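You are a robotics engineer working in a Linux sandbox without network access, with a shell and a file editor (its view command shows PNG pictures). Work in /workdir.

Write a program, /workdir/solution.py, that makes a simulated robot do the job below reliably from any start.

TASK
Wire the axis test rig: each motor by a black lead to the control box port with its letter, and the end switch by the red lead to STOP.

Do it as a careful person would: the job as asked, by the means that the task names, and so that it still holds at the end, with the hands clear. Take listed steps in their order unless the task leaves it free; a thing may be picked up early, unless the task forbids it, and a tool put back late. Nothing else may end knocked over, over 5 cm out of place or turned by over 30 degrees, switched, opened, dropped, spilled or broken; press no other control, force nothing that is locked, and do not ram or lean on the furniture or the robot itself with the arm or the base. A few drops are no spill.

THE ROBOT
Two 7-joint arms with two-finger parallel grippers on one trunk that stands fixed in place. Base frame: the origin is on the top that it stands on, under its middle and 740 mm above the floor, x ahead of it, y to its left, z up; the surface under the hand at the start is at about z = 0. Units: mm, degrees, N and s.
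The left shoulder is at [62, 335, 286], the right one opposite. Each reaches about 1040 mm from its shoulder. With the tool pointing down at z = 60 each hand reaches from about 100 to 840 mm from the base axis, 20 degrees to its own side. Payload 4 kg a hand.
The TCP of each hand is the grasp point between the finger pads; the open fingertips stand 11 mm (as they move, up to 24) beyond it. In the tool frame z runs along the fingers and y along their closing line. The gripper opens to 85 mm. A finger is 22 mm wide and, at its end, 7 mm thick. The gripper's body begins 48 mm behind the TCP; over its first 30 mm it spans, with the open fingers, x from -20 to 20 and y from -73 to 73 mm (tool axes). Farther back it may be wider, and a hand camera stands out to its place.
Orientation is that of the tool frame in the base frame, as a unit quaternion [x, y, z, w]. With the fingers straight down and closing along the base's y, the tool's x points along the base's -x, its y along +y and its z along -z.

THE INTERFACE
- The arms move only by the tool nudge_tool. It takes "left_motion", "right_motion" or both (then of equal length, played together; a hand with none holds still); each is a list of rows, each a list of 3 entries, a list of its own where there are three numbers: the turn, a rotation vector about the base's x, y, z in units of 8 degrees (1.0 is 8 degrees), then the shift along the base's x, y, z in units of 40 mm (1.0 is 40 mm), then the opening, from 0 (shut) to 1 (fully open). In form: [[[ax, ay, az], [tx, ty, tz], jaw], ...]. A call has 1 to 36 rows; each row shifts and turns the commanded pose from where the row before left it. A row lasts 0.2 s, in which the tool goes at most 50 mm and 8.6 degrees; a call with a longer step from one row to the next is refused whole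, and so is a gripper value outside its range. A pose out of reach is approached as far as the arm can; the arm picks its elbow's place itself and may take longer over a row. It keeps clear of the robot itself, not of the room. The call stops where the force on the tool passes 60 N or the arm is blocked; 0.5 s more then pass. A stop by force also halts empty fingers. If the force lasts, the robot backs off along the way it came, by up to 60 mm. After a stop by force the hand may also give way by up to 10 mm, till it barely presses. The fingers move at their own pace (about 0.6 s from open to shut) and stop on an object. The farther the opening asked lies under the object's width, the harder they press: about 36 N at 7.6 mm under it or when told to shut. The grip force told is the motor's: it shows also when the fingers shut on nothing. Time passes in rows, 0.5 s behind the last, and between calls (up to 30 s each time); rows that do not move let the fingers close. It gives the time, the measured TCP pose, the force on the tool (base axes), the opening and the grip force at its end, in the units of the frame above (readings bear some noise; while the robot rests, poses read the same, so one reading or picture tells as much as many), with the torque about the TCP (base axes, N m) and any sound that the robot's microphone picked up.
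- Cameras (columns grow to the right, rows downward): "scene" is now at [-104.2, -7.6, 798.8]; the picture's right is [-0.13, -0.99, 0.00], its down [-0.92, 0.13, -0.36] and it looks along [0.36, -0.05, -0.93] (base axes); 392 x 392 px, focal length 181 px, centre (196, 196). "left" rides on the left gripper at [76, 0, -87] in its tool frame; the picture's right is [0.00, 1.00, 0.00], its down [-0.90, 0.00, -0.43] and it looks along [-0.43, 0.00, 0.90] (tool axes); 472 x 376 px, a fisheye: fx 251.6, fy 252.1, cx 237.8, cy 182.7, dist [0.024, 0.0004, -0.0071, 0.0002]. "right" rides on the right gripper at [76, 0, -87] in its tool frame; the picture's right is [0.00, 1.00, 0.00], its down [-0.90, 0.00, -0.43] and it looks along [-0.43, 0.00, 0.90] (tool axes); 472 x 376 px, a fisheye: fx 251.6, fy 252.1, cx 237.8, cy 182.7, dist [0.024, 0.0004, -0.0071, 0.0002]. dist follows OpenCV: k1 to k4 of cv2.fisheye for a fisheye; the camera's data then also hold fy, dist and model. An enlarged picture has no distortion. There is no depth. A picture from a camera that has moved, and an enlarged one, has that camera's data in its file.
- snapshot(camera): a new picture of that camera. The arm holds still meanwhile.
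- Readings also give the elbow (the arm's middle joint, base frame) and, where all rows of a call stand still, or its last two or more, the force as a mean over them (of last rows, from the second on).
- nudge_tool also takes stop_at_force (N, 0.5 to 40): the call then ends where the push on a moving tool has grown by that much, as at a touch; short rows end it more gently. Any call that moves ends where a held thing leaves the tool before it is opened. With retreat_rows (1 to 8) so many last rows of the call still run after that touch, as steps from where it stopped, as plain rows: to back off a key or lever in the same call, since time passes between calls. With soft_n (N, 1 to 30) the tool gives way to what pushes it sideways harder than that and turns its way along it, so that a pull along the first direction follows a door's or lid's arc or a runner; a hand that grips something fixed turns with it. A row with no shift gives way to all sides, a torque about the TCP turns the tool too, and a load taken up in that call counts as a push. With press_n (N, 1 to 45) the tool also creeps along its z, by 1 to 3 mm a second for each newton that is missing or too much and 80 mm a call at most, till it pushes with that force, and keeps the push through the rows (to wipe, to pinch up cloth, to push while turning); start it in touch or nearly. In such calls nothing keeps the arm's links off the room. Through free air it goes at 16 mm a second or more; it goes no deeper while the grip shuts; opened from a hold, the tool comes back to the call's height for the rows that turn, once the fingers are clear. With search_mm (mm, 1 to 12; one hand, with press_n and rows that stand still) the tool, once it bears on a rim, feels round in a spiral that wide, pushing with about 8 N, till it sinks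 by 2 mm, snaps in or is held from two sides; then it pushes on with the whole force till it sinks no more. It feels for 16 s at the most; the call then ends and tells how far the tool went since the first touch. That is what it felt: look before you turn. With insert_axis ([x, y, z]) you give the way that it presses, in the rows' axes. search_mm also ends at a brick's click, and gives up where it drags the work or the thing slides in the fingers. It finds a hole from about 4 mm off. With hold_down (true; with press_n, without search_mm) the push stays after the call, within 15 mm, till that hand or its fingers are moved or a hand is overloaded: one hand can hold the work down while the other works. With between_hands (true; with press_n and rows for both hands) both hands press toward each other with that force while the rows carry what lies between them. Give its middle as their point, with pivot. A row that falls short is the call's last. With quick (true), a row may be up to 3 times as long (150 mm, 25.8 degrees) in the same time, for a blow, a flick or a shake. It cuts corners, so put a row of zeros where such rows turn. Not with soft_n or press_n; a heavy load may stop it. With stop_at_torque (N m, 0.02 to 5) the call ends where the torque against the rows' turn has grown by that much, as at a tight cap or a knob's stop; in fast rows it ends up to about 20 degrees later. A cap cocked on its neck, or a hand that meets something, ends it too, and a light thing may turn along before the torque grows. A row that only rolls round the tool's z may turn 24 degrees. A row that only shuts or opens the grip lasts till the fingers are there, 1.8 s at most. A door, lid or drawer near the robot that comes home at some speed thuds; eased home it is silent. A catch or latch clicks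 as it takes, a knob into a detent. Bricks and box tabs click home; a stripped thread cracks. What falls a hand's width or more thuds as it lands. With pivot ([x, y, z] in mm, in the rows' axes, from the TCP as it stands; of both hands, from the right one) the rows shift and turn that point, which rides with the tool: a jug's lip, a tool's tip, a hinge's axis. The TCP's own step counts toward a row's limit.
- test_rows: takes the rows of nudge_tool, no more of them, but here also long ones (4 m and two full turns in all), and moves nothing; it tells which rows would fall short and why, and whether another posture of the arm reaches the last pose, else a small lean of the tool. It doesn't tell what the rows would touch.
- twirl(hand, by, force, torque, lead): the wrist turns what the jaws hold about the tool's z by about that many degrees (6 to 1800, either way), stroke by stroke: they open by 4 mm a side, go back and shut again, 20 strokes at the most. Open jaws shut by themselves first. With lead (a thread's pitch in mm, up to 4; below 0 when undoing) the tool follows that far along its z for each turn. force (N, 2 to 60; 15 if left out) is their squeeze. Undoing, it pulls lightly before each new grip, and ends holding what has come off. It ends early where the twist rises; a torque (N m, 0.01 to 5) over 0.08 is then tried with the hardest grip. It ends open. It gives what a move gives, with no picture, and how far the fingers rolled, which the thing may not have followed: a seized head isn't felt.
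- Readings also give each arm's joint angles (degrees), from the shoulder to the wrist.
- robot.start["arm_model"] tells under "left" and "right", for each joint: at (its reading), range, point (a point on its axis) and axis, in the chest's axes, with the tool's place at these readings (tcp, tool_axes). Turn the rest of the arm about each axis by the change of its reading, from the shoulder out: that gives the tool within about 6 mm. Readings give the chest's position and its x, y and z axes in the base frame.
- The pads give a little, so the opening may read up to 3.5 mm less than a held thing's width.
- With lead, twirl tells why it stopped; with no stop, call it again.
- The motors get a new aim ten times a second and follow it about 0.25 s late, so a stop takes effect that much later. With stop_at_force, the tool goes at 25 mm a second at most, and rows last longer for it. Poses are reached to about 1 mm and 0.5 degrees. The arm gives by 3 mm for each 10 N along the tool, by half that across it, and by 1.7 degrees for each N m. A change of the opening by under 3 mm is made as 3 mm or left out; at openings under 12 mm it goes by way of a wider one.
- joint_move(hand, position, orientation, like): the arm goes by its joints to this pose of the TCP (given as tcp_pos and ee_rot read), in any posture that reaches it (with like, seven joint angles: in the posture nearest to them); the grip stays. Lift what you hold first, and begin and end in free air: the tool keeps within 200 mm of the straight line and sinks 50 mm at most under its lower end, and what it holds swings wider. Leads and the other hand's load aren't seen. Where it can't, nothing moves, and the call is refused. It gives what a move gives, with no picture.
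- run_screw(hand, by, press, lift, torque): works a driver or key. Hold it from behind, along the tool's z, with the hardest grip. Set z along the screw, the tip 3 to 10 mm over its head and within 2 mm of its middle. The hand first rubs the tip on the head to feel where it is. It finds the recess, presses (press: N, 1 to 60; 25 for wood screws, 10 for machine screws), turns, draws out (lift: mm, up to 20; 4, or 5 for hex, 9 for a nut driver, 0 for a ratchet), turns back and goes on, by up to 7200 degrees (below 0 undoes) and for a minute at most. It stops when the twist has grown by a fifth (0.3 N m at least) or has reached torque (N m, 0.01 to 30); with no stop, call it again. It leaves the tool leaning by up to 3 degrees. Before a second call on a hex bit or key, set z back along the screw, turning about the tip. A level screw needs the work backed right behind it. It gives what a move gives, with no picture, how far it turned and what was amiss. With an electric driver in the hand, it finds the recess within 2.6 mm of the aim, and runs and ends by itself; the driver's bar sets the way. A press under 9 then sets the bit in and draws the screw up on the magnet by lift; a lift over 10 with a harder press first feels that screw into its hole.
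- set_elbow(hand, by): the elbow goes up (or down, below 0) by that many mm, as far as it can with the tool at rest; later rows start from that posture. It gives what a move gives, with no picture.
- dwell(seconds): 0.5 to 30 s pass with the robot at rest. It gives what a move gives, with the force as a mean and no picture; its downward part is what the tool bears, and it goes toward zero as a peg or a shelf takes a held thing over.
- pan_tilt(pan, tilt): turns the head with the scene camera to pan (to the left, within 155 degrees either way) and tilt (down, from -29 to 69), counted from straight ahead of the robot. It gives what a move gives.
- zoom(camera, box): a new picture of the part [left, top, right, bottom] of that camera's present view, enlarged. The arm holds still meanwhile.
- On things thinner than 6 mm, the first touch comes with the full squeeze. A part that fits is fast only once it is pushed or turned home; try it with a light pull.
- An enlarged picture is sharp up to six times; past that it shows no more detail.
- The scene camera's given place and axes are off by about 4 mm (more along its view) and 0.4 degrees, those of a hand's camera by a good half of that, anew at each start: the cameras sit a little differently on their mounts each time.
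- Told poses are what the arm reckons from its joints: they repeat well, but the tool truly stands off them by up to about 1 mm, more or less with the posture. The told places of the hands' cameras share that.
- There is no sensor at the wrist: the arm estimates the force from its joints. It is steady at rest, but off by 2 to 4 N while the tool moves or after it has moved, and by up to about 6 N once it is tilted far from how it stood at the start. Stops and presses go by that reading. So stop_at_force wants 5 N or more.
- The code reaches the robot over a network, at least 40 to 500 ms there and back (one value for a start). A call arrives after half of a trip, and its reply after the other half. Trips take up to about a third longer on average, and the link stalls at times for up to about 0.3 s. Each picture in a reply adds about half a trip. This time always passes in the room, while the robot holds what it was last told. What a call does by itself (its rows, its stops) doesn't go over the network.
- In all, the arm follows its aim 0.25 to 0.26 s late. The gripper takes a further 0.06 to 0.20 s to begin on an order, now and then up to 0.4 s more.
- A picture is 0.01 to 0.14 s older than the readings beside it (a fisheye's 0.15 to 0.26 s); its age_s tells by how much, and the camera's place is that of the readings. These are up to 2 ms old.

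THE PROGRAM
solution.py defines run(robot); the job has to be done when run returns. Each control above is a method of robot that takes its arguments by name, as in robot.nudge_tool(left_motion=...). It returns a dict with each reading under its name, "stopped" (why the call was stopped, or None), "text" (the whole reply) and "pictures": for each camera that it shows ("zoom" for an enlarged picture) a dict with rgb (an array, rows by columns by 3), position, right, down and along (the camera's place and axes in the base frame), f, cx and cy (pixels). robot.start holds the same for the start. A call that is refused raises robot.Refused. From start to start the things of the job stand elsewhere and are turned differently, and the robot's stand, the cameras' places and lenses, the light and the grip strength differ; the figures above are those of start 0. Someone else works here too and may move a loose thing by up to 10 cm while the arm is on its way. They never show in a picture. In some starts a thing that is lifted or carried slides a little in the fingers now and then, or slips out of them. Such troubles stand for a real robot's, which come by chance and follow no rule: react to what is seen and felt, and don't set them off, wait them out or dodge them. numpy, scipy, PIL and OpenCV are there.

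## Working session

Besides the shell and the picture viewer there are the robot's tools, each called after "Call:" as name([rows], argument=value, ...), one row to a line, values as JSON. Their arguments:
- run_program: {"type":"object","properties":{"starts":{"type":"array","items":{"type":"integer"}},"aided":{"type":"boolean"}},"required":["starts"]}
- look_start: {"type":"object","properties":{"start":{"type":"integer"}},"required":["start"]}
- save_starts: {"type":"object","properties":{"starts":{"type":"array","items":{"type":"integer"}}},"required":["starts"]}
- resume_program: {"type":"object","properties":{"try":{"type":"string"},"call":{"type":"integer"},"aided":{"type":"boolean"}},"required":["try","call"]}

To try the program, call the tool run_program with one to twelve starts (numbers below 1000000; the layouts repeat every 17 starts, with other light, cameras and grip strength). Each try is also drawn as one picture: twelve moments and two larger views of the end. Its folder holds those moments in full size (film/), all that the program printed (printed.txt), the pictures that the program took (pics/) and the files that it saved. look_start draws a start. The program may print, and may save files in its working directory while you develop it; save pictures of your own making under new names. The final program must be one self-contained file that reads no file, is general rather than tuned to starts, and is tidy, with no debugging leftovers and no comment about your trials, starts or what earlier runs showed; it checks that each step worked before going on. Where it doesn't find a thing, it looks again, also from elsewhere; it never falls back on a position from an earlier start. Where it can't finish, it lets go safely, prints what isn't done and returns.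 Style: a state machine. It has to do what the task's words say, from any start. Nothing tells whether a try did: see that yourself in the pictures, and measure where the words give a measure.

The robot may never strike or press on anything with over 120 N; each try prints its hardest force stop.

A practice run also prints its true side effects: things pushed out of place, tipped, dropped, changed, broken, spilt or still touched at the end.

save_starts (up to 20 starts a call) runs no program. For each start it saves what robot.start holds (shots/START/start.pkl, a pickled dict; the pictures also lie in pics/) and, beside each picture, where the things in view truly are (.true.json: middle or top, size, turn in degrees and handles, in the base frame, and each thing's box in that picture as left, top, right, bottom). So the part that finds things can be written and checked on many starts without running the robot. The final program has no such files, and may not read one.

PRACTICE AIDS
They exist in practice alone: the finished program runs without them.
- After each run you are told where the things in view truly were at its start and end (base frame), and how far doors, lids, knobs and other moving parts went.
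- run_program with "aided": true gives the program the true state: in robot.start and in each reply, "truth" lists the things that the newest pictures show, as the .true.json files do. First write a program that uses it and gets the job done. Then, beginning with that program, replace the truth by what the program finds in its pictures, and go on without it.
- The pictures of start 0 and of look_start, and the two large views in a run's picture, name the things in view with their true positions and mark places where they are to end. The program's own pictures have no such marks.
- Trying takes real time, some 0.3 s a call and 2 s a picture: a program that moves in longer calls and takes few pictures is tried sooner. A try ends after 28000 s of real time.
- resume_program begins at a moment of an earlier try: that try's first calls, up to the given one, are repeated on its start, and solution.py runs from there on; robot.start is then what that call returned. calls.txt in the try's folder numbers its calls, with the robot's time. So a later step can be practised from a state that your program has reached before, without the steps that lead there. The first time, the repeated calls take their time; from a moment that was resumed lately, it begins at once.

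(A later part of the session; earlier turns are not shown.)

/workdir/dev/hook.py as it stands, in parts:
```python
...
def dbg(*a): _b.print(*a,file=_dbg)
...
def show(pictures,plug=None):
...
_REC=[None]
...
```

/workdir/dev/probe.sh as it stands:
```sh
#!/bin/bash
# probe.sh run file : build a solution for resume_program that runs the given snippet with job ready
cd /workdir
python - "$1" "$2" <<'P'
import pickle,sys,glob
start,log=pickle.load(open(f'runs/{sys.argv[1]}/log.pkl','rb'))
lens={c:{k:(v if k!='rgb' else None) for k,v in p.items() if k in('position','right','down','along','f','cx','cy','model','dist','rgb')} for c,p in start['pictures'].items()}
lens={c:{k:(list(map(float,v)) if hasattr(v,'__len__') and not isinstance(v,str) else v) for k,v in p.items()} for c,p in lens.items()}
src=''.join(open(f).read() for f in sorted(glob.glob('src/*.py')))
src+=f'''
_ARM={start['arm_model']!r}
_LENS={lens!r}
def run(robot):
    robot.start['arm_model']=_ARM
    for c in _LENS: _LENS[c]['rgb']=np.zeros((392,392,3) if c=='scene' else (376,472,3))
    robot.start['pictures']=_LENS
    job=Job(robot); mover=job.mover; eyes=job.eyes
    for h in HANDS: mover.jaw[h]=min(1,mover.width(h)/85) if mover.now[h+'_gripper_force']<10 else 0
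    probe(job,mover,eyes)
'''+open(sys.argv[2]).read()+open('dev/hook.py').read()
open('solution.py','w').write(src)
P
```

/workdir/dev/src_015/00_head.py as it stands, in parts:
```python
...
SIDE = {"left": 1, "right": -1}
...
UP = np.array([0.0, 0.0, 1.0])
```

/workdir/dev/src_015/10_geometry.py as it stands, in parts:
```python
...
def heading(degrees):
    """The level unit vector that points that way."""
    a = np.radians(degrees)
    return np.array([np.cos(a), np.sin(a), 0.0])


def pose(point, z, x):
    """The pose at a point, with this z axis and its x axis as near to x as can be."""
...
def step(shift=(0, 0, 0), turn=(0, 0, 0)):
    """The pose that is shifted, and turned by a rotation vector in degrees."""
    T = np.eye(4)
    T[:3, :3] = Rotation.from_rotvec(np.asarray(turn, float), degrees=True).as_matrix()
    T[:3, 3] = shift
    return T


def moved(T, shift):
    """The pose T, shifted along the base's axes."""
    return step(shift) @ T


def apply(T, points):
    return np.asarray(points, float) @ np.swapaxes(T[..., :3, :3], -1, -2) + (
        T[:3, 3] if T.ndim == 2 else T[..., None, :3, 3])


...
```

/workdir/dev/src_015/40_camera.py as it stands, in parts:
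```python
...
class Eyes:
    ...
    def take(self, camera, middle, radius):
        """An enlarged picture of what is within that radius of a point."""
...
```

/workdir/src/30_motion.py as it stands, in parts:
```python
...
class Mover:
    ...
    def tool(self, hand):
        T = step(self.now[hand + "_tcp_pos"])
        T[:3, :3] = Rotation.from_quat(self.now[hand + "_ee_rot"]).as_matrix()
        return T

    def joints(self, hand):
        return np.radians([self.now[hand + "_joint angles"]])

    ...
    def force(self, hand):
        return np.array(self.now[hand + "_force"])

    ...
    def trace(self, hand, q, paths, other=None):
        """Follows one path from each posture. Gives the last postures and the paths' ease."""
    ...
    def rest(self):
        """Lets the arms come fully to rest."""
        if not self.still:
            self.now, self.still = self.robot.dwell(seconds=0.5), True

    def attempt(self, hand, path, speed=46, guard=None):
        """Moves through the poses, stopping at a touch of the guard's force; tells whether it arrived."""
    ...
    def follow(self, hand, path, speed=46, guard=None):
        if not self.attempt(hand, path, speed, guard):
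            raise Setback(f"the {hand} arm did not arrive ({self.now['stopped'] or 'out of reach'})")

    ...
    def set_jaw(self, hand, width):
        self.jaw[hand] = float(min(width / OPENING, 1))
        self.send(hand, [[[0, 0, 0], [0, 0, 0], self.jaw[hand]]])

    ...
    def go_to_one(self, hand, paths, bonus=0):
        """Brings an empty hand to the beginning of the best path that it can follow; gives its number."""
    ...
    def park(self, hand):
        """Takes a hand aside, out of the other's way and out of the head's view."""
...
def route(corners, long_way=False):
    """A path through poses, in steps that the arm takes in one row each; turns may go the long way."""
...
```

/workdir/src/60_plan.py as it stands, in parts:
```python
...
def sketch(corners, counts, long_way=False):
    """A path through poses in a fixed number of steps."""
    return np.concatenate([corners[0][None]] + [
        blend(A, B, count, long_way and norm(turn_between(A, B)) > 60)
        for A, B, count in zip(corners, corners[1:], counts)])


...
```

View /workdir/dev/a.png

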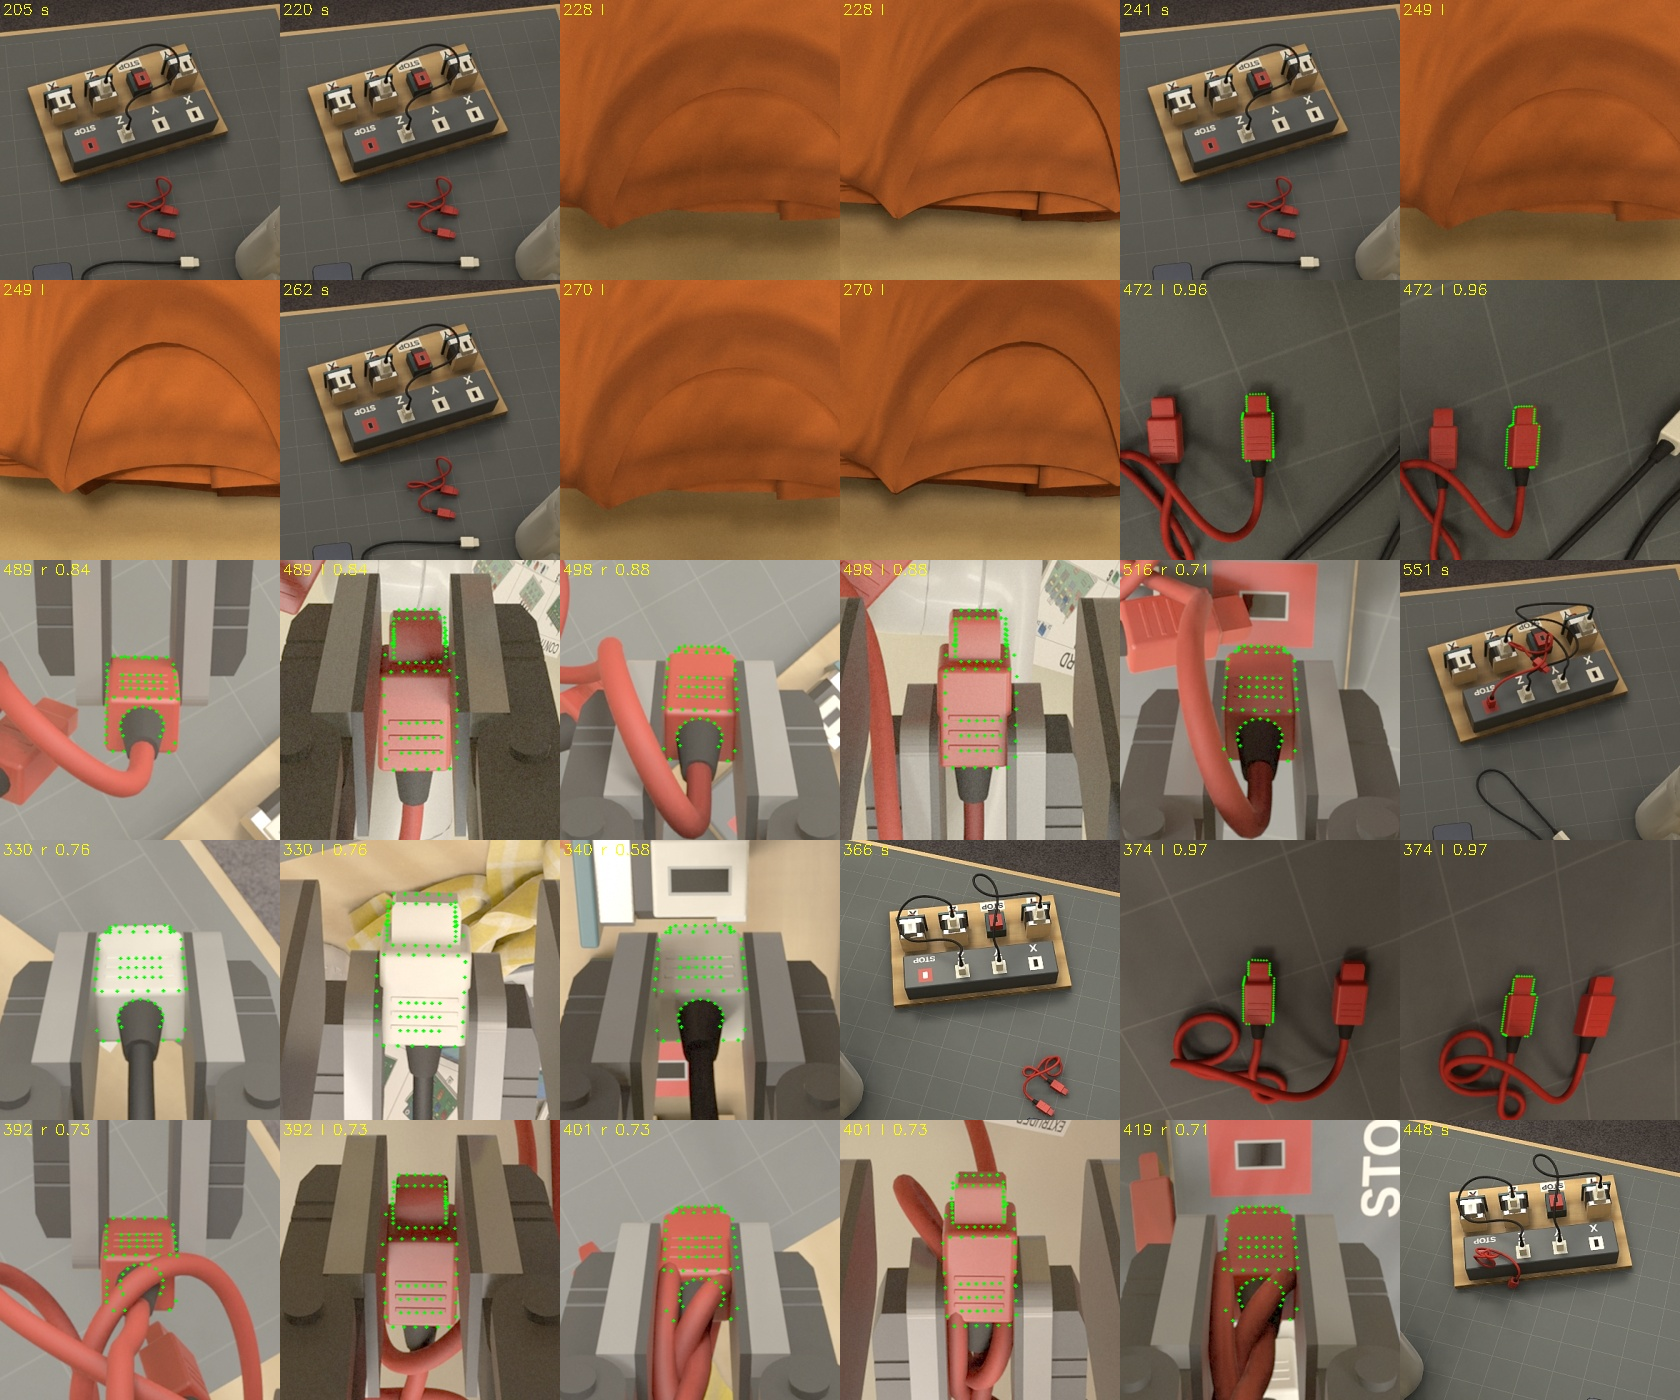

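```bash
cd /workdir; cat > dev/s2.py <<'P'
def reds(eyes,p):
    eyes.take('scene',p,200)
    t=[t for t in _REC[0].truth if t['name']=='switch plug']
    dbg('TRUE',[(x['centre'],x['yaw'],x['tilt']) for x in t]); return t
def probe(job,mover,eyes):
    L,R='left','right'
    T=mover.tool(L); reds(eyes,T[:3,3]-50*UP)
    dbg(T)
    # tool leaning toward +y (hand comes from the left), tip low
    best=None
    goals=[]
    for yaw in range(0,360,30):
        for lean in (45,35):
            goals.append(step((330,-60,50))@step(turn=(-lean,0,0))@pose((0,0,0),-UP,heading(yaw)))
    ways=np.array([sketch([T,moved(g,(0,-90,200)),moved(g,(0,-90,0)),g,moved(g,(0,130,0))],(12,3,2,2)) for g in goals])
    _,ease=mover.trace(L,np.repeat(mover.joints(L),len(ways),0),ways)
    k=np.argmax(ease+0.5*np.array([g[1,0] for g in goals])); g=goals[k]; dbg(ease,k)
    mover.follow(L,route([T,moved(g,(0,-90,200)),moved(g,(0,-90,0)),g]),30)
    t=reds(eyes,g[:3,3]); B=max(t,key=lambda x:norm(x['centre']-apply(g,(0,0,20))))
    c=np.array(B['centre'])
    gs=[step(c)@step(turn=(lean,0,0))@pose((0,0,0),-UP,heading(yaw))@step((0,0,-19)) for yaw in (90,270,0,180) for lean in (0,15,25)]
    gs=[moved(G,UP*max(0,2-apply(G,[[x,y,23.5] for x in(-10,10) for y in(-20,20)])[:,2].min())) for G in gs]
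    paths=np.array([[G@step((0,0,-70)),G] for G in gs])
    k=mover.go_to_one(R,paths); G=gs[k]
    show([eyes.take(R,c,70)])
    mover.set_jaw(R,42); mover.attempt(R,[G],10,9); mover.set_jaw(R,0)
    show([eyes.take(R,c,70)])
    for i in range(14):
        h=L if i%2 else R
        mover.attempt(h,[moved(mover.tool(h),(0,SIDE[h]*25,8*(i==0)))],5,8); st=mover.now['stopped']; mover.rest()
        dbg('PULL',norm(apply(mover.tool(L),(0,0,20))-apply(mover.tool(R),(0,0,20))),mover.force(L),mover.force(R))
        if i%3==2 or st: show([eyes.take('scene',(mover.tool(L)[:3,3]+mover.tool(R)[:3,3])/2,200)])
        if st: break
    mover.attempt(L,[moved(mover.tool(L),(0,-25,0))],5)
    mover.set_jaw(R,42); mover.attempt(R,[mover.tool(R)@step((0,0,-80))],20); mover.park(R)
    reds(eyes,mover.tool(L)[:3,3]); show([eyes.take('scene',np.array([330,-100,0.]),200)])
    mover.follow(L,[moved(mover.tool(L),(0,-60,360))],25)
    reds(eyes,mover.tool(L)[:3,3]-150*UP); show([eyes.take('scene',mover.tool(L)[:3,3]-150*UP,200)])
P
dev/probe.sh 017_start1 dev/s2.py
```

```text
(no output)
```

Call:
resume_program(try="017_start1", call=384, aided=true)

```text
start 1: the program ran to its end; ended at 795 s after 30 calls; force stops 0; side effects: rig lead stop a is still touched; picture: runs/018_start1/film.png
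truly, at the start (base frame, mm): black motor lead middle [49.0, 176.0, 17.0]; motor plug middle [77.0, 83.0, 6.0], turned -123.0 degrees; motor plug middle [38.0, 86.0, 6.0], turned 117.0 degrees; black motor lead middle [-31.0, 189.0, 17.0]; motor plug middle [-9.0, 95.0, 6.0], turned 10.0 degrees; black motor lead middle [475.0, 512.0, 5.0]; motor plug middle [385.0, 477.0, 6.0], turned 145.0 degrees; motor plug middle [377.0, 515.0, 6.0], turned 149.0 degrees; red switch lead middle [173.0, 21.0, 11.0]; switch plug middle [156.0, -6.0, 6.0], turned 68.0 degrees; switch plug middle [118.0, 8.0, 6.0], turned 57.0 degrees; axis test rig middle [364.0, 182.0, 34.0], turned 112.0 degrees; orange t-shirt middle [256.0, 693.0, 30.0], its own corners (two of the hem, then the upper outer ends) [[235.0, 616.0, 2.0], [284.0, 682.0, 5.0], [341.0, 681.0, 1.0], [166.0, 638.0, 1.0]], the middle of its top edge [280.0, 791.0, 9.0], 18% lying open
truly, at the end (base frame, mm): black motor lead middle [379.0, 139.0, 136.0]; motor plug middle [313.0, 129.0, 67.0], turned 112.0 degrees; motor plug middle [422.0, 88.0, 79.0], turned 112.0 degrees; black motor lead middle [-31.0, 189.0, 17.0]; motor plug middle [-9.0, 95.0, 6.0], turned 10.0 degrees; black motor lead middle [338.0, 251.0, 94.0]; motor plug middle [368.0, 222.0, 79.0], turned 111.0 degrees; motor plug middle [290.0, 185.0, 67.0], turned -67.0 degrees; red switch lead middle [305.0, -189.0, 398.0]; switch plug middle [322.0, -167.0, 400.0], turned -91.0 degrees; switch plug middle [327.0, -186.0, 325.0], turned 178.0 degrees; red fuse middle [272.0, -518.0, 16.0], turned 90.0 degrees; blue fuse middle [272.0, -466.0, 16.0], turned 90.0 degrees; memory stick middle [232.0, -466.0, 28.0], turned 90.0 degrees; grey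 relay middle [232.0, -518.0, 23.0], turned 90.0 degrees; green terminal plug middle [188.0, -518.0, 18.0], turned 90.0 degrees
cpu 0.3 calls 30
```

```bash
cd /workdir; ls; ls src dev runs; wc -l src/*; cat dev/build.sh dev/probe.sh dev/s2.py
```

```text
dev
pics
runs
shots
solution.py
src
start0
dev:
a.png
arm5.json
b.png
build.sh
cache_011_start0.pkl
cache_011_start1.pkl
cache_011_start13.pkl
cache_011_start4.pkl
cache_012_start10.pkl
cache_012_start2.pkl
cache_012_start3.pkl
cache_012_start5.pkl
cache_012_start7.pkl
cache_012_start9.pkl
collect1.py
collect2.py
collect3.py
data.py
dn.py
dv.sh
fit2.py
fix_015_10.pkl
fix_015_13.pkl
fix_015_3.pkl
fix_015_4.pkl
fix_015_5.pkl
fix_015_7.pkl
geo.py
hook.py
ins.py
land.py
lib0.py
lib1.py
m1.py
mont.py
mont0.png
mont1.png
p1.py
probe.sh
s1.py
s2.py
src_015
st.sh
t1.py
t10.py
t11.py
t12.py
t2.py
t3.py
t4.py
t5.py
t6.py
t7.py
t8.py
t9.py
v1.py
v2.py
v3.py
v4.py
v5.py
v6.py
v7.py
v8.py

runs:
002_start1
003_start7
004_start7
005_start16
006_start16
007_start16
008_start16
009_start16
010_start16
011_start0
011_start1
011_start13
011_start4
012_start10
012_start2
012_start3
012_start5
012_start7
012_start9
013_start9
014_start4
014_start7
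015_start10
015_start13
015_start3
015_start4
015_start5
015_start7
016_start5
017_start0
017_start1
017_start13
017_start3
017_start4
017_start5
018_start1

src:
00_head.py
10_geometry.py
20_arm.py
30_motion.py
40_camera.py
45_topview.py
50_rig.py
55_plug.py
57_held.py
60_plan.py
65_table.py
70_job.py
   16 src/00_head.py
   67 src/10_geometry.py
   84 src/20_arm.py
  227 src/30_motion.py
  123 src/40_camera.py
   57 src/45_topview.py
  161 src/50_rig.py
  170 src/55_plug.py
  101 src/57_held.py
  228 src/60_plan.py
   72 src/65_table.py
  458 src/70_job.py
 1764 total
#!/bin/bash
cd /workdir; cat src/*.py dev/hook.py > solution.py; python -c "import solution" && rm -f debug.txt
#!/bin/bash
# probe.sh run file : build a solution for resume_program that runs the given snippet with job ready
cd /workdir
python - "$1" "$2" <<'P'
import pickle,sys,glob
start,log=pickle.load(open(f'runs/{sys.argv[1]}/log.pkl','rb'))
lens={c:{k:(v if k!='rgb' else None) for k,v in p.items() if k in('position','right','down','along','f','cx','cy','model','dist','rgb')} for c,p in start['pictures'].items()}
lens={c:{k:(list(map(float,v)) if hasattr(v,'__len__') and not isinstance(v,str) else v) for k,v in p.items()} for c,p in lens.items()}
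src=''.join(open(f).read() for f in sorted(glob.glob('src/*.py')))
src+=f'''
_ARM={start['arm_model']!r}
_LENS={lens!r}
def run(robot):
    robot.start['arm_model']=_ARM
    for c in _LENS: _LENS[c]['rgb']=np.zeros((392,392,3) if c=='scene' else (376,472,3))
    robot.start['pictures']=_LENS
    job=Job(robot); mover=job.mover; eyes=job.eyes
    for h in HANDS: mover.jaw[h]=min(1,mover.width(h)/85) if mover.now[h+'_gripper_force']<10 else 0
    probe(job,mover,eyes)
'''+open(sys.argv[2]).read()+open('dev/hook.py').read()
open('solution.py','w').write(src)
P
def reds(eyes,p):
    eyes.take('scene',p,200)
    t=[t for t in _REC[0].truth if t['name']=='switch plug']
    dbg('TRUE',[(x['centre'],x['yaw'],x['tilt']) for x in t]); return t
def probe(job,mover,eyes):
    L,R='left','right'
    T=mover.tool(L); reds(eyes,T[:3,3]-50*UP)
    dbg(T)
    # tool leaning toward +y (hand comes from the left), tip low
    best=None
    goals=[]
    for yaw in range(0,360,30):
        for lean in (45,35):
            goals.append(step((330,-60,50))@step(turn=(-lean,0,0))@pose((0,0,0),-UP,heading(yaw)))
    ways=np.array([sketch([T,moved(g,(0,-90,200)),moved(g,(0,-90,0)),g,moved(g,(0,130,0))],(12,3,2,2)) for g in goals])
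    _,ease=mover.trace(L,np.repeat(mover.joints(L),len(ways),0),ways)
    k=np.argmax(ease+0.5*np.array([g[1,0] for g in goals])); g=goals[k]; dbg(ease,k)
    mover.follow(L,route([T,moved(g,(0,-90,200)),moved(g,(0,-90,0)),g]),30)
    t=reds(eyes,g[:3,3]); B=max(t,key=lambda x:norm(x['centre']-apply(g,(0,0,20))))
    c=np.array(B['centre'])
    gs=[step(c)@step(turn=(lean,0,0))@pose((0,0,0),-UP,heading(yaw))@step((0,0,-19)) for yaw in (90,270,0,180) for lean in (0,15,25)]
    gs=[moved(G,UP*max(0,2-apply(G,[[x,y,23.5] for x in(-10,10) for y in(-20,20)])[:,2].min())) for G in gs]
    paths=np.array([[G@step((0,0,-70)),G] for G in gs])
    k=mover.go_to_one(R,paths); G=gs[k]
    show([eyes.take(R,c,70)])
    mover.set_jaw(R,42); mover.attempt(R,[G],10,9); mover.set_jaw(R,0)
    show([eyes.take(R,c,70)])
    for i in range(14):
        h=L if i%2 else R
        mover.attempt(h,[moved(mover.tool(h),(0,SIDE[h]*25,8*(i==0)))],5,8); st=mover.now['stopped']; mover.rest()
        dbg('PULL',norm(apply(mover.tool(L),(0,0,20))-apply(mover.tool(R),(0,0,20))),mover.force(L),mover.force(R))
        if i%3==2 or st: show([eyes.take('scene',(mover.tool(L)[:3,3]+mover.tool(R)[:3,3])/2,200)])
        if st: break
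    mover.attempt(L,[moved(mover.tool(L),(0,-25,0))],5)
    mover.set_jaw(R,42); mover.attempt(R,[mover.tool(R)@step((0,0,-80))],20); mover.park(R)
    reds(eyes,mover.tool(L)[:3,3]); show([eyes.take('scene',np.array([330,-100,0.]),200)])
    mover.follow(L,[moved(mover.tool(L),(0,-60,360))],25)
    reds(eyes,mover.tool(L)[:3,3]-150*UP); show([eyes.take('scene',mover.tool(L)[:3,3]-150*UP,200)])
```

```bash
cd /workdir; cat src/00_head.py src/10_geometry.py src/20_arm.py src/30_motion.py
```

```text
"""Wires the axis test rig."""
import itertools
from dataclasses import dataclass

import cv2
import numpy as np
from numpy.linalg import inv, norm
from scipy import ndimage, optimize, sparse
from scipy.spatial.transform import Rotation

HANDS = ("left", "right")
SIDE = {"left": 1, "right": -1}
OTHER = {"left": "right", "right": "left"}
UP = np.array([0.0, 0.0, 1.0])


# ---------------------------------------------------------------- geometry
# Poses are 4 x 4 matrices in the base frame; lengths are in mm.

def unit(v):
    v = np.asarray(v, float)
    return v / np.maximum(np.linalg.norm(v, axis=-1, keepdims=True), 1e-9)


def heading(degrees):
    """The level unit vector that points that way."""
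    a = np.radians(degrees)
    return np.array([np.cos(a), np.sin(a), 0.0])


def pose(point, z, x):
    """The pose at a point, with this z axis and its x axis as near to x as can be."""
    z = unit(z)
    x = unit(np.asarray(x, float) - z * np.dot(x, z))
    T = np.eye(4)
    T[:3] = np.stack([x, np.cross(z, x), z, point], 1)
    return T


def step(shift=(0, 0, 0), turn=(0, 0, 0)):
    """The pose that is shifted, and turned by a rotation vector in degrees."""
    T = np.eye(4)
    T[:3, :3] = Rotation.from_rotvec(np.asarray(turn, float), degrees=True).as_matrix()
    T[:3, 3] = shift
    return T


def moved(T, shift):
    """The pose T, shifted along the base's axes."""
    return step(shift) @ T


def apply(T, points):
    return np.asarray(points, float) @ np.swapaxes(T[..., :3, :3], -1, -2) + (
        T[:3, 3] if T.ndim == 2 else T[..., None, :3, 3])


def turn_between(A, B):
    """The rotation vector (degrees, base axes) that turns pose A into pose B."""
    return Rotation.from_matrix(B[..., :3, :3] @ np.swapaxes(A[..., :3, :3], -1, -2)).as_rotvec(degrees=True)


def blend(A, B, count, long_way=False):
    """Poses from A (left out) to B: a straight line, an even lean of z and an even roll about z."""
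    axis = np.cross(A[:3, 2], B[:3, 2])
    lean = unit(axis) * np.arctan2(norm(axis), A[:3, 2] @ B[:3, 2])
    x = Rotation.from_rotvec(lean).apply(A[:3, 0])
    roll = np.arctan2(np.cross(x, B[:3, 0]) @ B[:3, 2], x @ B[:3, 0])
    if long_way:
        roll -= 2 * np.pi * np.sign(roll)
    s = np.arange(1, count + 1)[:, None] / count
    T = np.tile(np.eye(4), (count, 1, 1))
    T[:, :3, :3] = (Rotation.from_rotvec(s * lean).as_matrix() @ A[:3, :3]
                    @ Rotation.from_rotvec(s * [0, 0, roll]).as_matrix())
    T[:, :3, 3] = A[:3, 3] + s * (B[:3, 3] - A[:3, 3])
    return T


def box_distance(T, half, points):
    """How far points are from the box with its middle at pose T."""
    d = np.abs((points - T[:3, 3]) @ T[:3, :3]) - half
    return norm(np.maximum(d, 0), axis=-1) + np.minimum(d.max(-1), 0)


# ---------------------------------------------------------------- the arms' model

# Balls (x, y, z, radius) that cover a hand in its tool frame, without the fingertips.
HAND_BALLS = np.array([
    [0, 0, -15, 22], [0, 38, -42, 24], [0, -38, -42, 24], [0, 0, -78, 42], [0, 0, -128, 42],
    [78, 0, -98, 25], [55, 25, -155, 28], [55, -25, -155, 28], [-42, 0, -105, 25],
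    [0, 0, -190, 40], [0, 0, -250, 40]], float)
# Balls along an arm: share of the upper arm, share of the forearm, radius.
ARM_BALLS = np.array([[.25, 0, 50], [.5, 0, 50], [.75, 0, 50], [1, 0, 58],
                      [1, .25, 47], [1, .5, 42], [1, .75, 42], [1, 1, 50]])
RADII = np.r_[ARM_BALLS[:, 2], HAND_BALLS[:, 3]]
# The head's post as boxes: middle and half size.
POST = [((0, 0, 28), (50, 50, 28)), ((5, 0, 82), (55, 28, 26)), ((-15, 0, 450), (35, 22, 350))]


class Arm:
    """Kinematics of one arm, for many postures at a time (radians)."""

    def __init__(self, model, chest):
        self.at = np.radians(model["at"])
        self.low, self.high = np.radians(model["range"]).T
        self.points = np.array(model["point"]) + chest
        self.axes = unit(model["axis"])
        self.tool = pose(np.array(model["tcp"]) + chest, model["tool_axes"][2], model["tool_axes"][0])
        self.skew = np.array([np.cross(np.eye(3), a) for a in self.axes])
        self.column = self.points[1] * np.array([[1, 1, s] for s in (.15, .43, .72, 1)])

    def forward(self, q):
        """Tool poses, and the joints' points and axes."""
        d = (q - self.at)[..., None, None]
        turns = np.eye(3) + np.sin(d) * self.skew + (1 - np.cos(d)) * (self.skew @ self.skew)
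        R, t = np.tile(np.eye(3), (len(q), 1, 1)), np.zeros((len(q), 3))
        points, axes = np.zeros((2, len(q), 7, 3))
        for j in range(7):
            points[:, j], axes[:, j] = R @ self.points[j] + t, R @ self.axes[j]
            R = R @ turns[:, j]
            t = points[:, j] - R @ self.points[j]
        T = np.tile(np.eye(4), (len(q), 1, 1))
        T[:, :3, :3], T[:, :3, 3] = R @ self.tool[:3, :3], R @ self.tool[:3, 3] + t
        return T, points, axes

    def solve(self, q, goals, rounds):
        """Steps postures toward tool poses, shunning the joints' ends. Gives them and how far they miss."""
        for i in range(rounds + 1):
            T, points, axes = self.forward(q)
            error = np.c_[(goals[:, :3, 3] - T[:, :3, 3]) / 300, np.radians(turn_between(T, goals))]
            miss = 300 * norm(error, axis=1)
            if i == rounds:
                return q, miss
            error *= np.minimum(1, 150 / np.maximum(miss, 1e-6))[:, None]
            J = np.concatenate([np.cross(axes, T[:, None, :3, 3] - points) / 300, axes], 2)
            push = 0.3 * (np.maximum(self.low + 0.35 - q, 0) - np.maximum(q - self.high + 0.35, 0))
            Jt = np.swapaxes(J, 1, 2)
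            rest = error[..., None] - Jt @ push[..., None]
            q = q + push + (J @ np.linalg.solve(Jt @ J + 0.002 * np.eye(6), rest))[..., 0]
            q = np.clip(q, self.low, self.high)

    def seeds(self, goals):
        """Elbow-up postures to start the search from, eight for each tool pose."""
        wrist = apply(goals, [[0, 0, -310]])[:, 0] - self.points[1]
        swing = -np.arctan2(wrist[:, 1], wrist[:, 0]) * -self.axes[0, 2]
        shapes = np.radians([[s, 40, t, 95, 0, 45, r] for s, t in ((0, 0), (35, -50), (-35, 50), (0, 180))
                             for r in (-90, 90)])
        q = np.tile(shapes, (len(goals), 1, 1))
        q[..., 0] += swing[:, None]
        return np.clip((q + np.pi) % (2 * np.pi) - np.pi, self.low, self.high)

    def balls(self, q):
        """The middles of the balls that cover the arm and its hand."""
        T, points, _ = self.forward(q)
        shoulder, elbow, wrist = (points[:, None, j] for j in (1, 3, 5))
        links = shoulder + ARM_BALLS[:, :1] * (elbow - shoulder) + ARM_BALLS[:, 1:2] * (wrist - elbow)
        return np.concatenate([links, apply(T, HAND_BALLS[:, :3])], 1)

    def slack(self, q):
        """Degrees to the nearest end of a joint."""
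        return np.degrees(np.minimum(q - self.low, self.high - q).min(-1))



def oddness(q):
    """How far postures are from the plain elbow-up one, as a small cost."""
    return 0.08 * (np.abs(q[:, [0, 2]]).sum(1) + np.abs(q[:, 1] - 0.7))

# ---------------------------------------------------------------- moving

TRAVEL_HEIGHT = 280  # over the arches of plugged leads
ROOM_X = (-190, 720)  # no link goes farther back or ahead than this
OPENING = 85.0
GUARD = 9  # N: more than this on a moving hand means that it has met or caught something


class Setback(Exception):
    """A step did not work; the state machine decides how to go on."""


class Mover:
    """Plans and makes the arms' motions, and keeps the latest readings."""

    def __init__(self, robot):
        self.robot, self.now = robot, robot.start
        chest = np.array(self.now["chest position"])
        self.arms = {h: Arm(self.now["arm_model"][h], chest) for h in HANDS}
        self.jaw = {h: 1.0 for h in HANDS}
        self.post = [(step(middle), np.array(half)) for middle, half in POST]
        self.things = []
        self.still = True
        self.snaps = 0  # how many have been heard

    def tool(self, hand):
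        T = step(self.now[hand + "_tcp_pos"])
        T[:3, :3] = Rotation.from_quat(self.now[hand + "_ee_rot"]).as_matrix()
        return T

    def joints(self, hand):
        return np.radians([self.now[hand + "_joint angles"]])

    def width(self, hand):
        return self.now[hand + "_gripper_width"]

    def force(self, hand):
        return np.array(self.now[hand + "_force"])

    def balls(self, hand):
        return self.arms[hand].balls(self.joints(hand))

    # -- judging

    def clearance(self, hand, q, other):
        """The least gap of each posture to the table, the room, the things and the robot."""
        arm = self.arms[hand]
        balls = arm.balls(q)
        links = len(ARM_BALLS)
        floor = np.r_[np.full(links, 90), np.full(len(HAND_BALLS), -10)]
        gap = np.minimum.reduce([balls[..., 2] - floor, balls[..., 0] - ROOM_X[0], ROOM_X[1] - balls[..., 0]]
                                + [box_distance(T, half, balls) for T, half in self.post + self.things])
        own = np.concatenate([np.tile(arm.column, (len(q), 1, 1)), balls[:, :2]], 1)
        for part, against, radii in ((slice(links, None), own, 48), (slice(None), other, RADII),
                                     (slice(None), self.arms[OTHER[hand]].column[None], 48)):
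            apart = norm(balls[:, part, None] - against[:, None], axis=-1) - radii
            gap[:, part] = np.minimum(gap[:, part], apart.min(-1))
        return (gap - RADII).min(1)

    def ease(self, hand, q, miss, other):
        """From 0 to 1 for postures that will do, the more the freer; below 0 for the others."""
        arm = self.arms[hand]
        worst = np.minimum(self.clearance(hand, q, other) / 40, (arm.slack(q) - 2) / 20)
        return np.where(miss < 5, np.minimum(worst, 1), -1)

    def trace(self, hand, q, paths, other=None):
        """Follows one path from each posture. Gives the last postures and the paths' ease."""
        other = self.balls(OTHER[hand]) if other is None else other
        other = np.broadcast_to(other, (len(q),) + other.shape[1:])
        q, ease = q.copy(), np.ones(len(q))
        for k in range(paths.shape[1]):
            live = np.flatnonzero(ease > 0)
            if len(live):
                q[live], miss = self.arms[hand].solve(q[live], paths[live, k], 4)
                ease[live] = np.minimum(ease[live], self.ease(hand, q[live], miss, other[live]))
        return q, ease

    def postures(self, hand, paths, other=None):
        """For each path the best posture to begin it in, the posture at its end, and its worth."""
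        arm = self.arms[hand]
        count = len(paths)
        seeds = np.concatenate([arm.seeds(paths[:, 0]), np.tile(self.joints(hand), (count, 1, 1))], 1)
        which = np.repeat(np.arange(count), seeds.shape[1])
        begin, _ = arm.solve(seeds.reshape(-1, 7), paths[which, 0], 22)
        end, ease = self.trace(hand, begin, paths[which], None if other is None else other[which])
        way = np.abs(begin - self.joints(hand)).max(1)
        worth = np.where(ease > 0, 2 + ease - 0.05 * way - (oddness(begin) + oddness(end)) / 2, -1)
        worth = worth.reshape(count, -1)
        best = worth.argmax(1) + seeds.shape[1] * np.arange(count)
        return begin[best], end[best], worth.max(1)

    def rows(self, hand, path, speed=46):
        rows, last = [], self.tool(hand)
        for T in path:
            turn, shift = turn_between(last, T), T[:3, 3] - last[:3, 3]
            n = int(max(1, np.ceil(norm(shift) / speed), np.ceil(norm(turn) / 8.4)))
            rows += [[(turn / n / 8).tolist(), (shift / n / 40).tolist(), self.jaw[hand]]] * n
            last = T
        return rows

    def in_reach(self, hand, path):
        """Asks the robot whether the arm, as it stands, can follow the path."""
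        keep = np.unique(np.linspace(len(path) - 1, 0, min(len(path), 36)).round().astype(int))
        path = np.concatenate([[self.tool(hand)], path[keep]])
        rows = [[(turn_between(A, B) / 8).tolist(), ((B - A)[:3, 3] / 40).tolist(), self.jaw[hand]]
                for A, B in zip(path, path[1:])]
        return "fall short" not in self.robot.test_rows(**{hand + "_motion": rows})["text"]

    # -- acting

    def send(self, hand, rows, **options):
        self.now, self.still = self.robot.nudge_tool(**{hand + "_motion": rows}, **options), False
        self.snaps += "snap" in self.now["text"]

    def rest(self):
        """Lets the arms come fully to rest."""
        if not self.still:
            self.now, self.still = self.robot.dwell(seconds=0.5), True

    def attempt(self, hand, path, speed=46, guard=None):
        """Moves through the poses, stopping at a touch of the guard's force; tells whether it arrived."""
        rows = self.rows(hand, path, speed)
        for k in range(0, len(rows), 36):
            self.send(hand, rows[k:k + 36], **({"stop_at_force": guard} if guard else {}))
            if self.now["stopped"]:
                return False
        tool = self.tool(hand)
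        return norm((path[-1] - tool)[:3, 3]) < 5 and norm(turn_between(path[-1], tool)) < 3

    def follow(self, hand, path, speed=46, guard=None):
        if not self.attempt(hand, path, speed, guard):
            raise Setback(f"the {hand} arm did not arrive ({self.now['stopped'] or 'out of reach'})")

    def settle(self, hand, goal):
        """Takes out what is left of the way to a pose."""
        tool = self.tool(hand)
        if norm((goal - tool)[:3, 3]) > 0.6 or norm(turn_between(tool, goal)) > 0.7:
            self.follow(hand, [goal])

    def freest(self, hand, goals):
        """The first of these poses that the arm can go straight to, or else the freest."""
        paths = np.array([blend(self.tool(hand), goal, 4) for goal in goals])
        _, ease = self.trace(hand, np.repeat(self.joints(hand), len(paths), 0), paths)
        order = np.argsort(-np.minimum(ease, 0.1), kind="stable")
        return goals[next((k for k in order[:4] if self.in_reach(hand, paths[k])), order[0])]

    def set_jaw(self, hand, width):
        self.jaw[hand] = float(min(width / OPENING, 1))
        self.send(hand, [[[0, 0, 0], [0, 0, 0], self.jaw[hand]]])

    def raised(self, T):
        return moved(T, UP * max(0, TRAVEL_HEIGHT - T[2, 3]))

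    def reach(self, hand, goal, posture):
        """Brings an empty hand to a pose, over the things on the table, in about that posture."""
        start = self.tool(hand)
        near = norm((goal - start)[:3, 3]) < 130 and norm(turn_between(start, goal)) < 100
        corners = [start, goal] if near else [start, self.raised(start), self.raised(goal), goal]
        for long_way in (False, True):
            path = route(corners, long_way)
            end, ease = self.trace(hand, self.joints(hand), path[None])
            if ease[0] > 0.1 and np.abs(end - posture).max() < 0.7 and self.in_reach(hand, path):
                return self.follow(hand, path)
        if not self.back_off(hand):
            raise Setback(f"the {hand} hand has caught on something")
        arm = self.arms[hand]
        for top in (self.raised(goal), goal @ step((0, 0, goal[2, 3] - TRAVEL_HEIGHT)), goal):
            q, ease = self.trace(hand, posture[None], blend(goal, top, 4)[None])
            if ease[0] > 0 and top[2, 3] >= goal[2, 3]:
                break
        try:
            self.now = self.robot.joint_move(
                hand=hand, position=top[:3, 3].tolist(), like=np.degrees(q[0]).tolist(),
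                orientation=Rotation.from_matrix(top[:3, :3]).as_quat().tolist())
        except self.robot.Refused as why:
            raise Setback(f"no way for the {hand} arm: {why}")
        self.still = False
        if norm((goal - self.tool(hand))[:3, 3]) > 3:
            self.follow(hand, [goal])

    def back_off(self, hand, guard=GUARD):
        """Raises a hand to the height for travel; tells whether it got there without catching on anything."""
        start = self.tool(hand)
        rise = TRAVEL_HEIGHT - start[2, 3]
        if rise < 5:
            return True
        ways = [UP, -start[:3, 2]] + [UP + 0.5 * heading(a) for a in range(0, 360, 60)]
        goal = self.freest(hand, [moved(start, way / way[2] * rise) for way in ways if way[2] > 0.3])
        return self.attempt(hand, [goal], 5, guard) or not self.now["stopped"]

    def go_to_one(self, hand, paths, bonus=0):
        """Brings an empty hand to the beginning of the best path that it can follow; gives its number."""
        begin, _, worth = self.postures(hand, paths)
        worth = np.where(worth > 0, worth + bonus, -np.inf)
        for k in np.argsort(-worth)[:min(4, np.isfinite(worth).sum())]:
            try:
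                self.reach(hand, paths[k, 0], begin[k])
            except Setback as why:
                print(why)
                continue
            if paths.shape[1] == 1 or self.in_reach(hand, paths[k, 1:]):
                return k
        raise Setback(f"the {hand} arm has no posture for this")

    def park(self, hand):
        """Takes a hand aside, out of the other's way and out of the head's view."""
        side = SIDE[hand]
        tool = self.tool(hand)
        if side * tool[1, 3] < 470 or tool[2, 3] < 300:
            spots = [pose((380, side * 500, 340), -UP, heading(a)) for a in range(0, 360, 45)]
            self.go_to_one(hand, np.array(spots)[:, None])
        if self.jaw[hand] < 1:
            self.set_jaw(hand, OPENING)


def route(corners, long_way=False):
    """A path through poses, in steps that the arm takes in one row each; turns may go the long way."""
    parts = []
    for A, B in zip(corners, corners[1:]):
        turn = norm(turn_between(A, B))
        around = long_way and turn > 60
        count = max(norm((B - A)[:3, 3]) / 45, (380 - turn if around else turn) / 8)
        if count > 0.02:
            parts.append(blend(A, B, int(np.ceil(count)), around))
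    return np.concatenate(parts) if parts else corners[-1][None]
```

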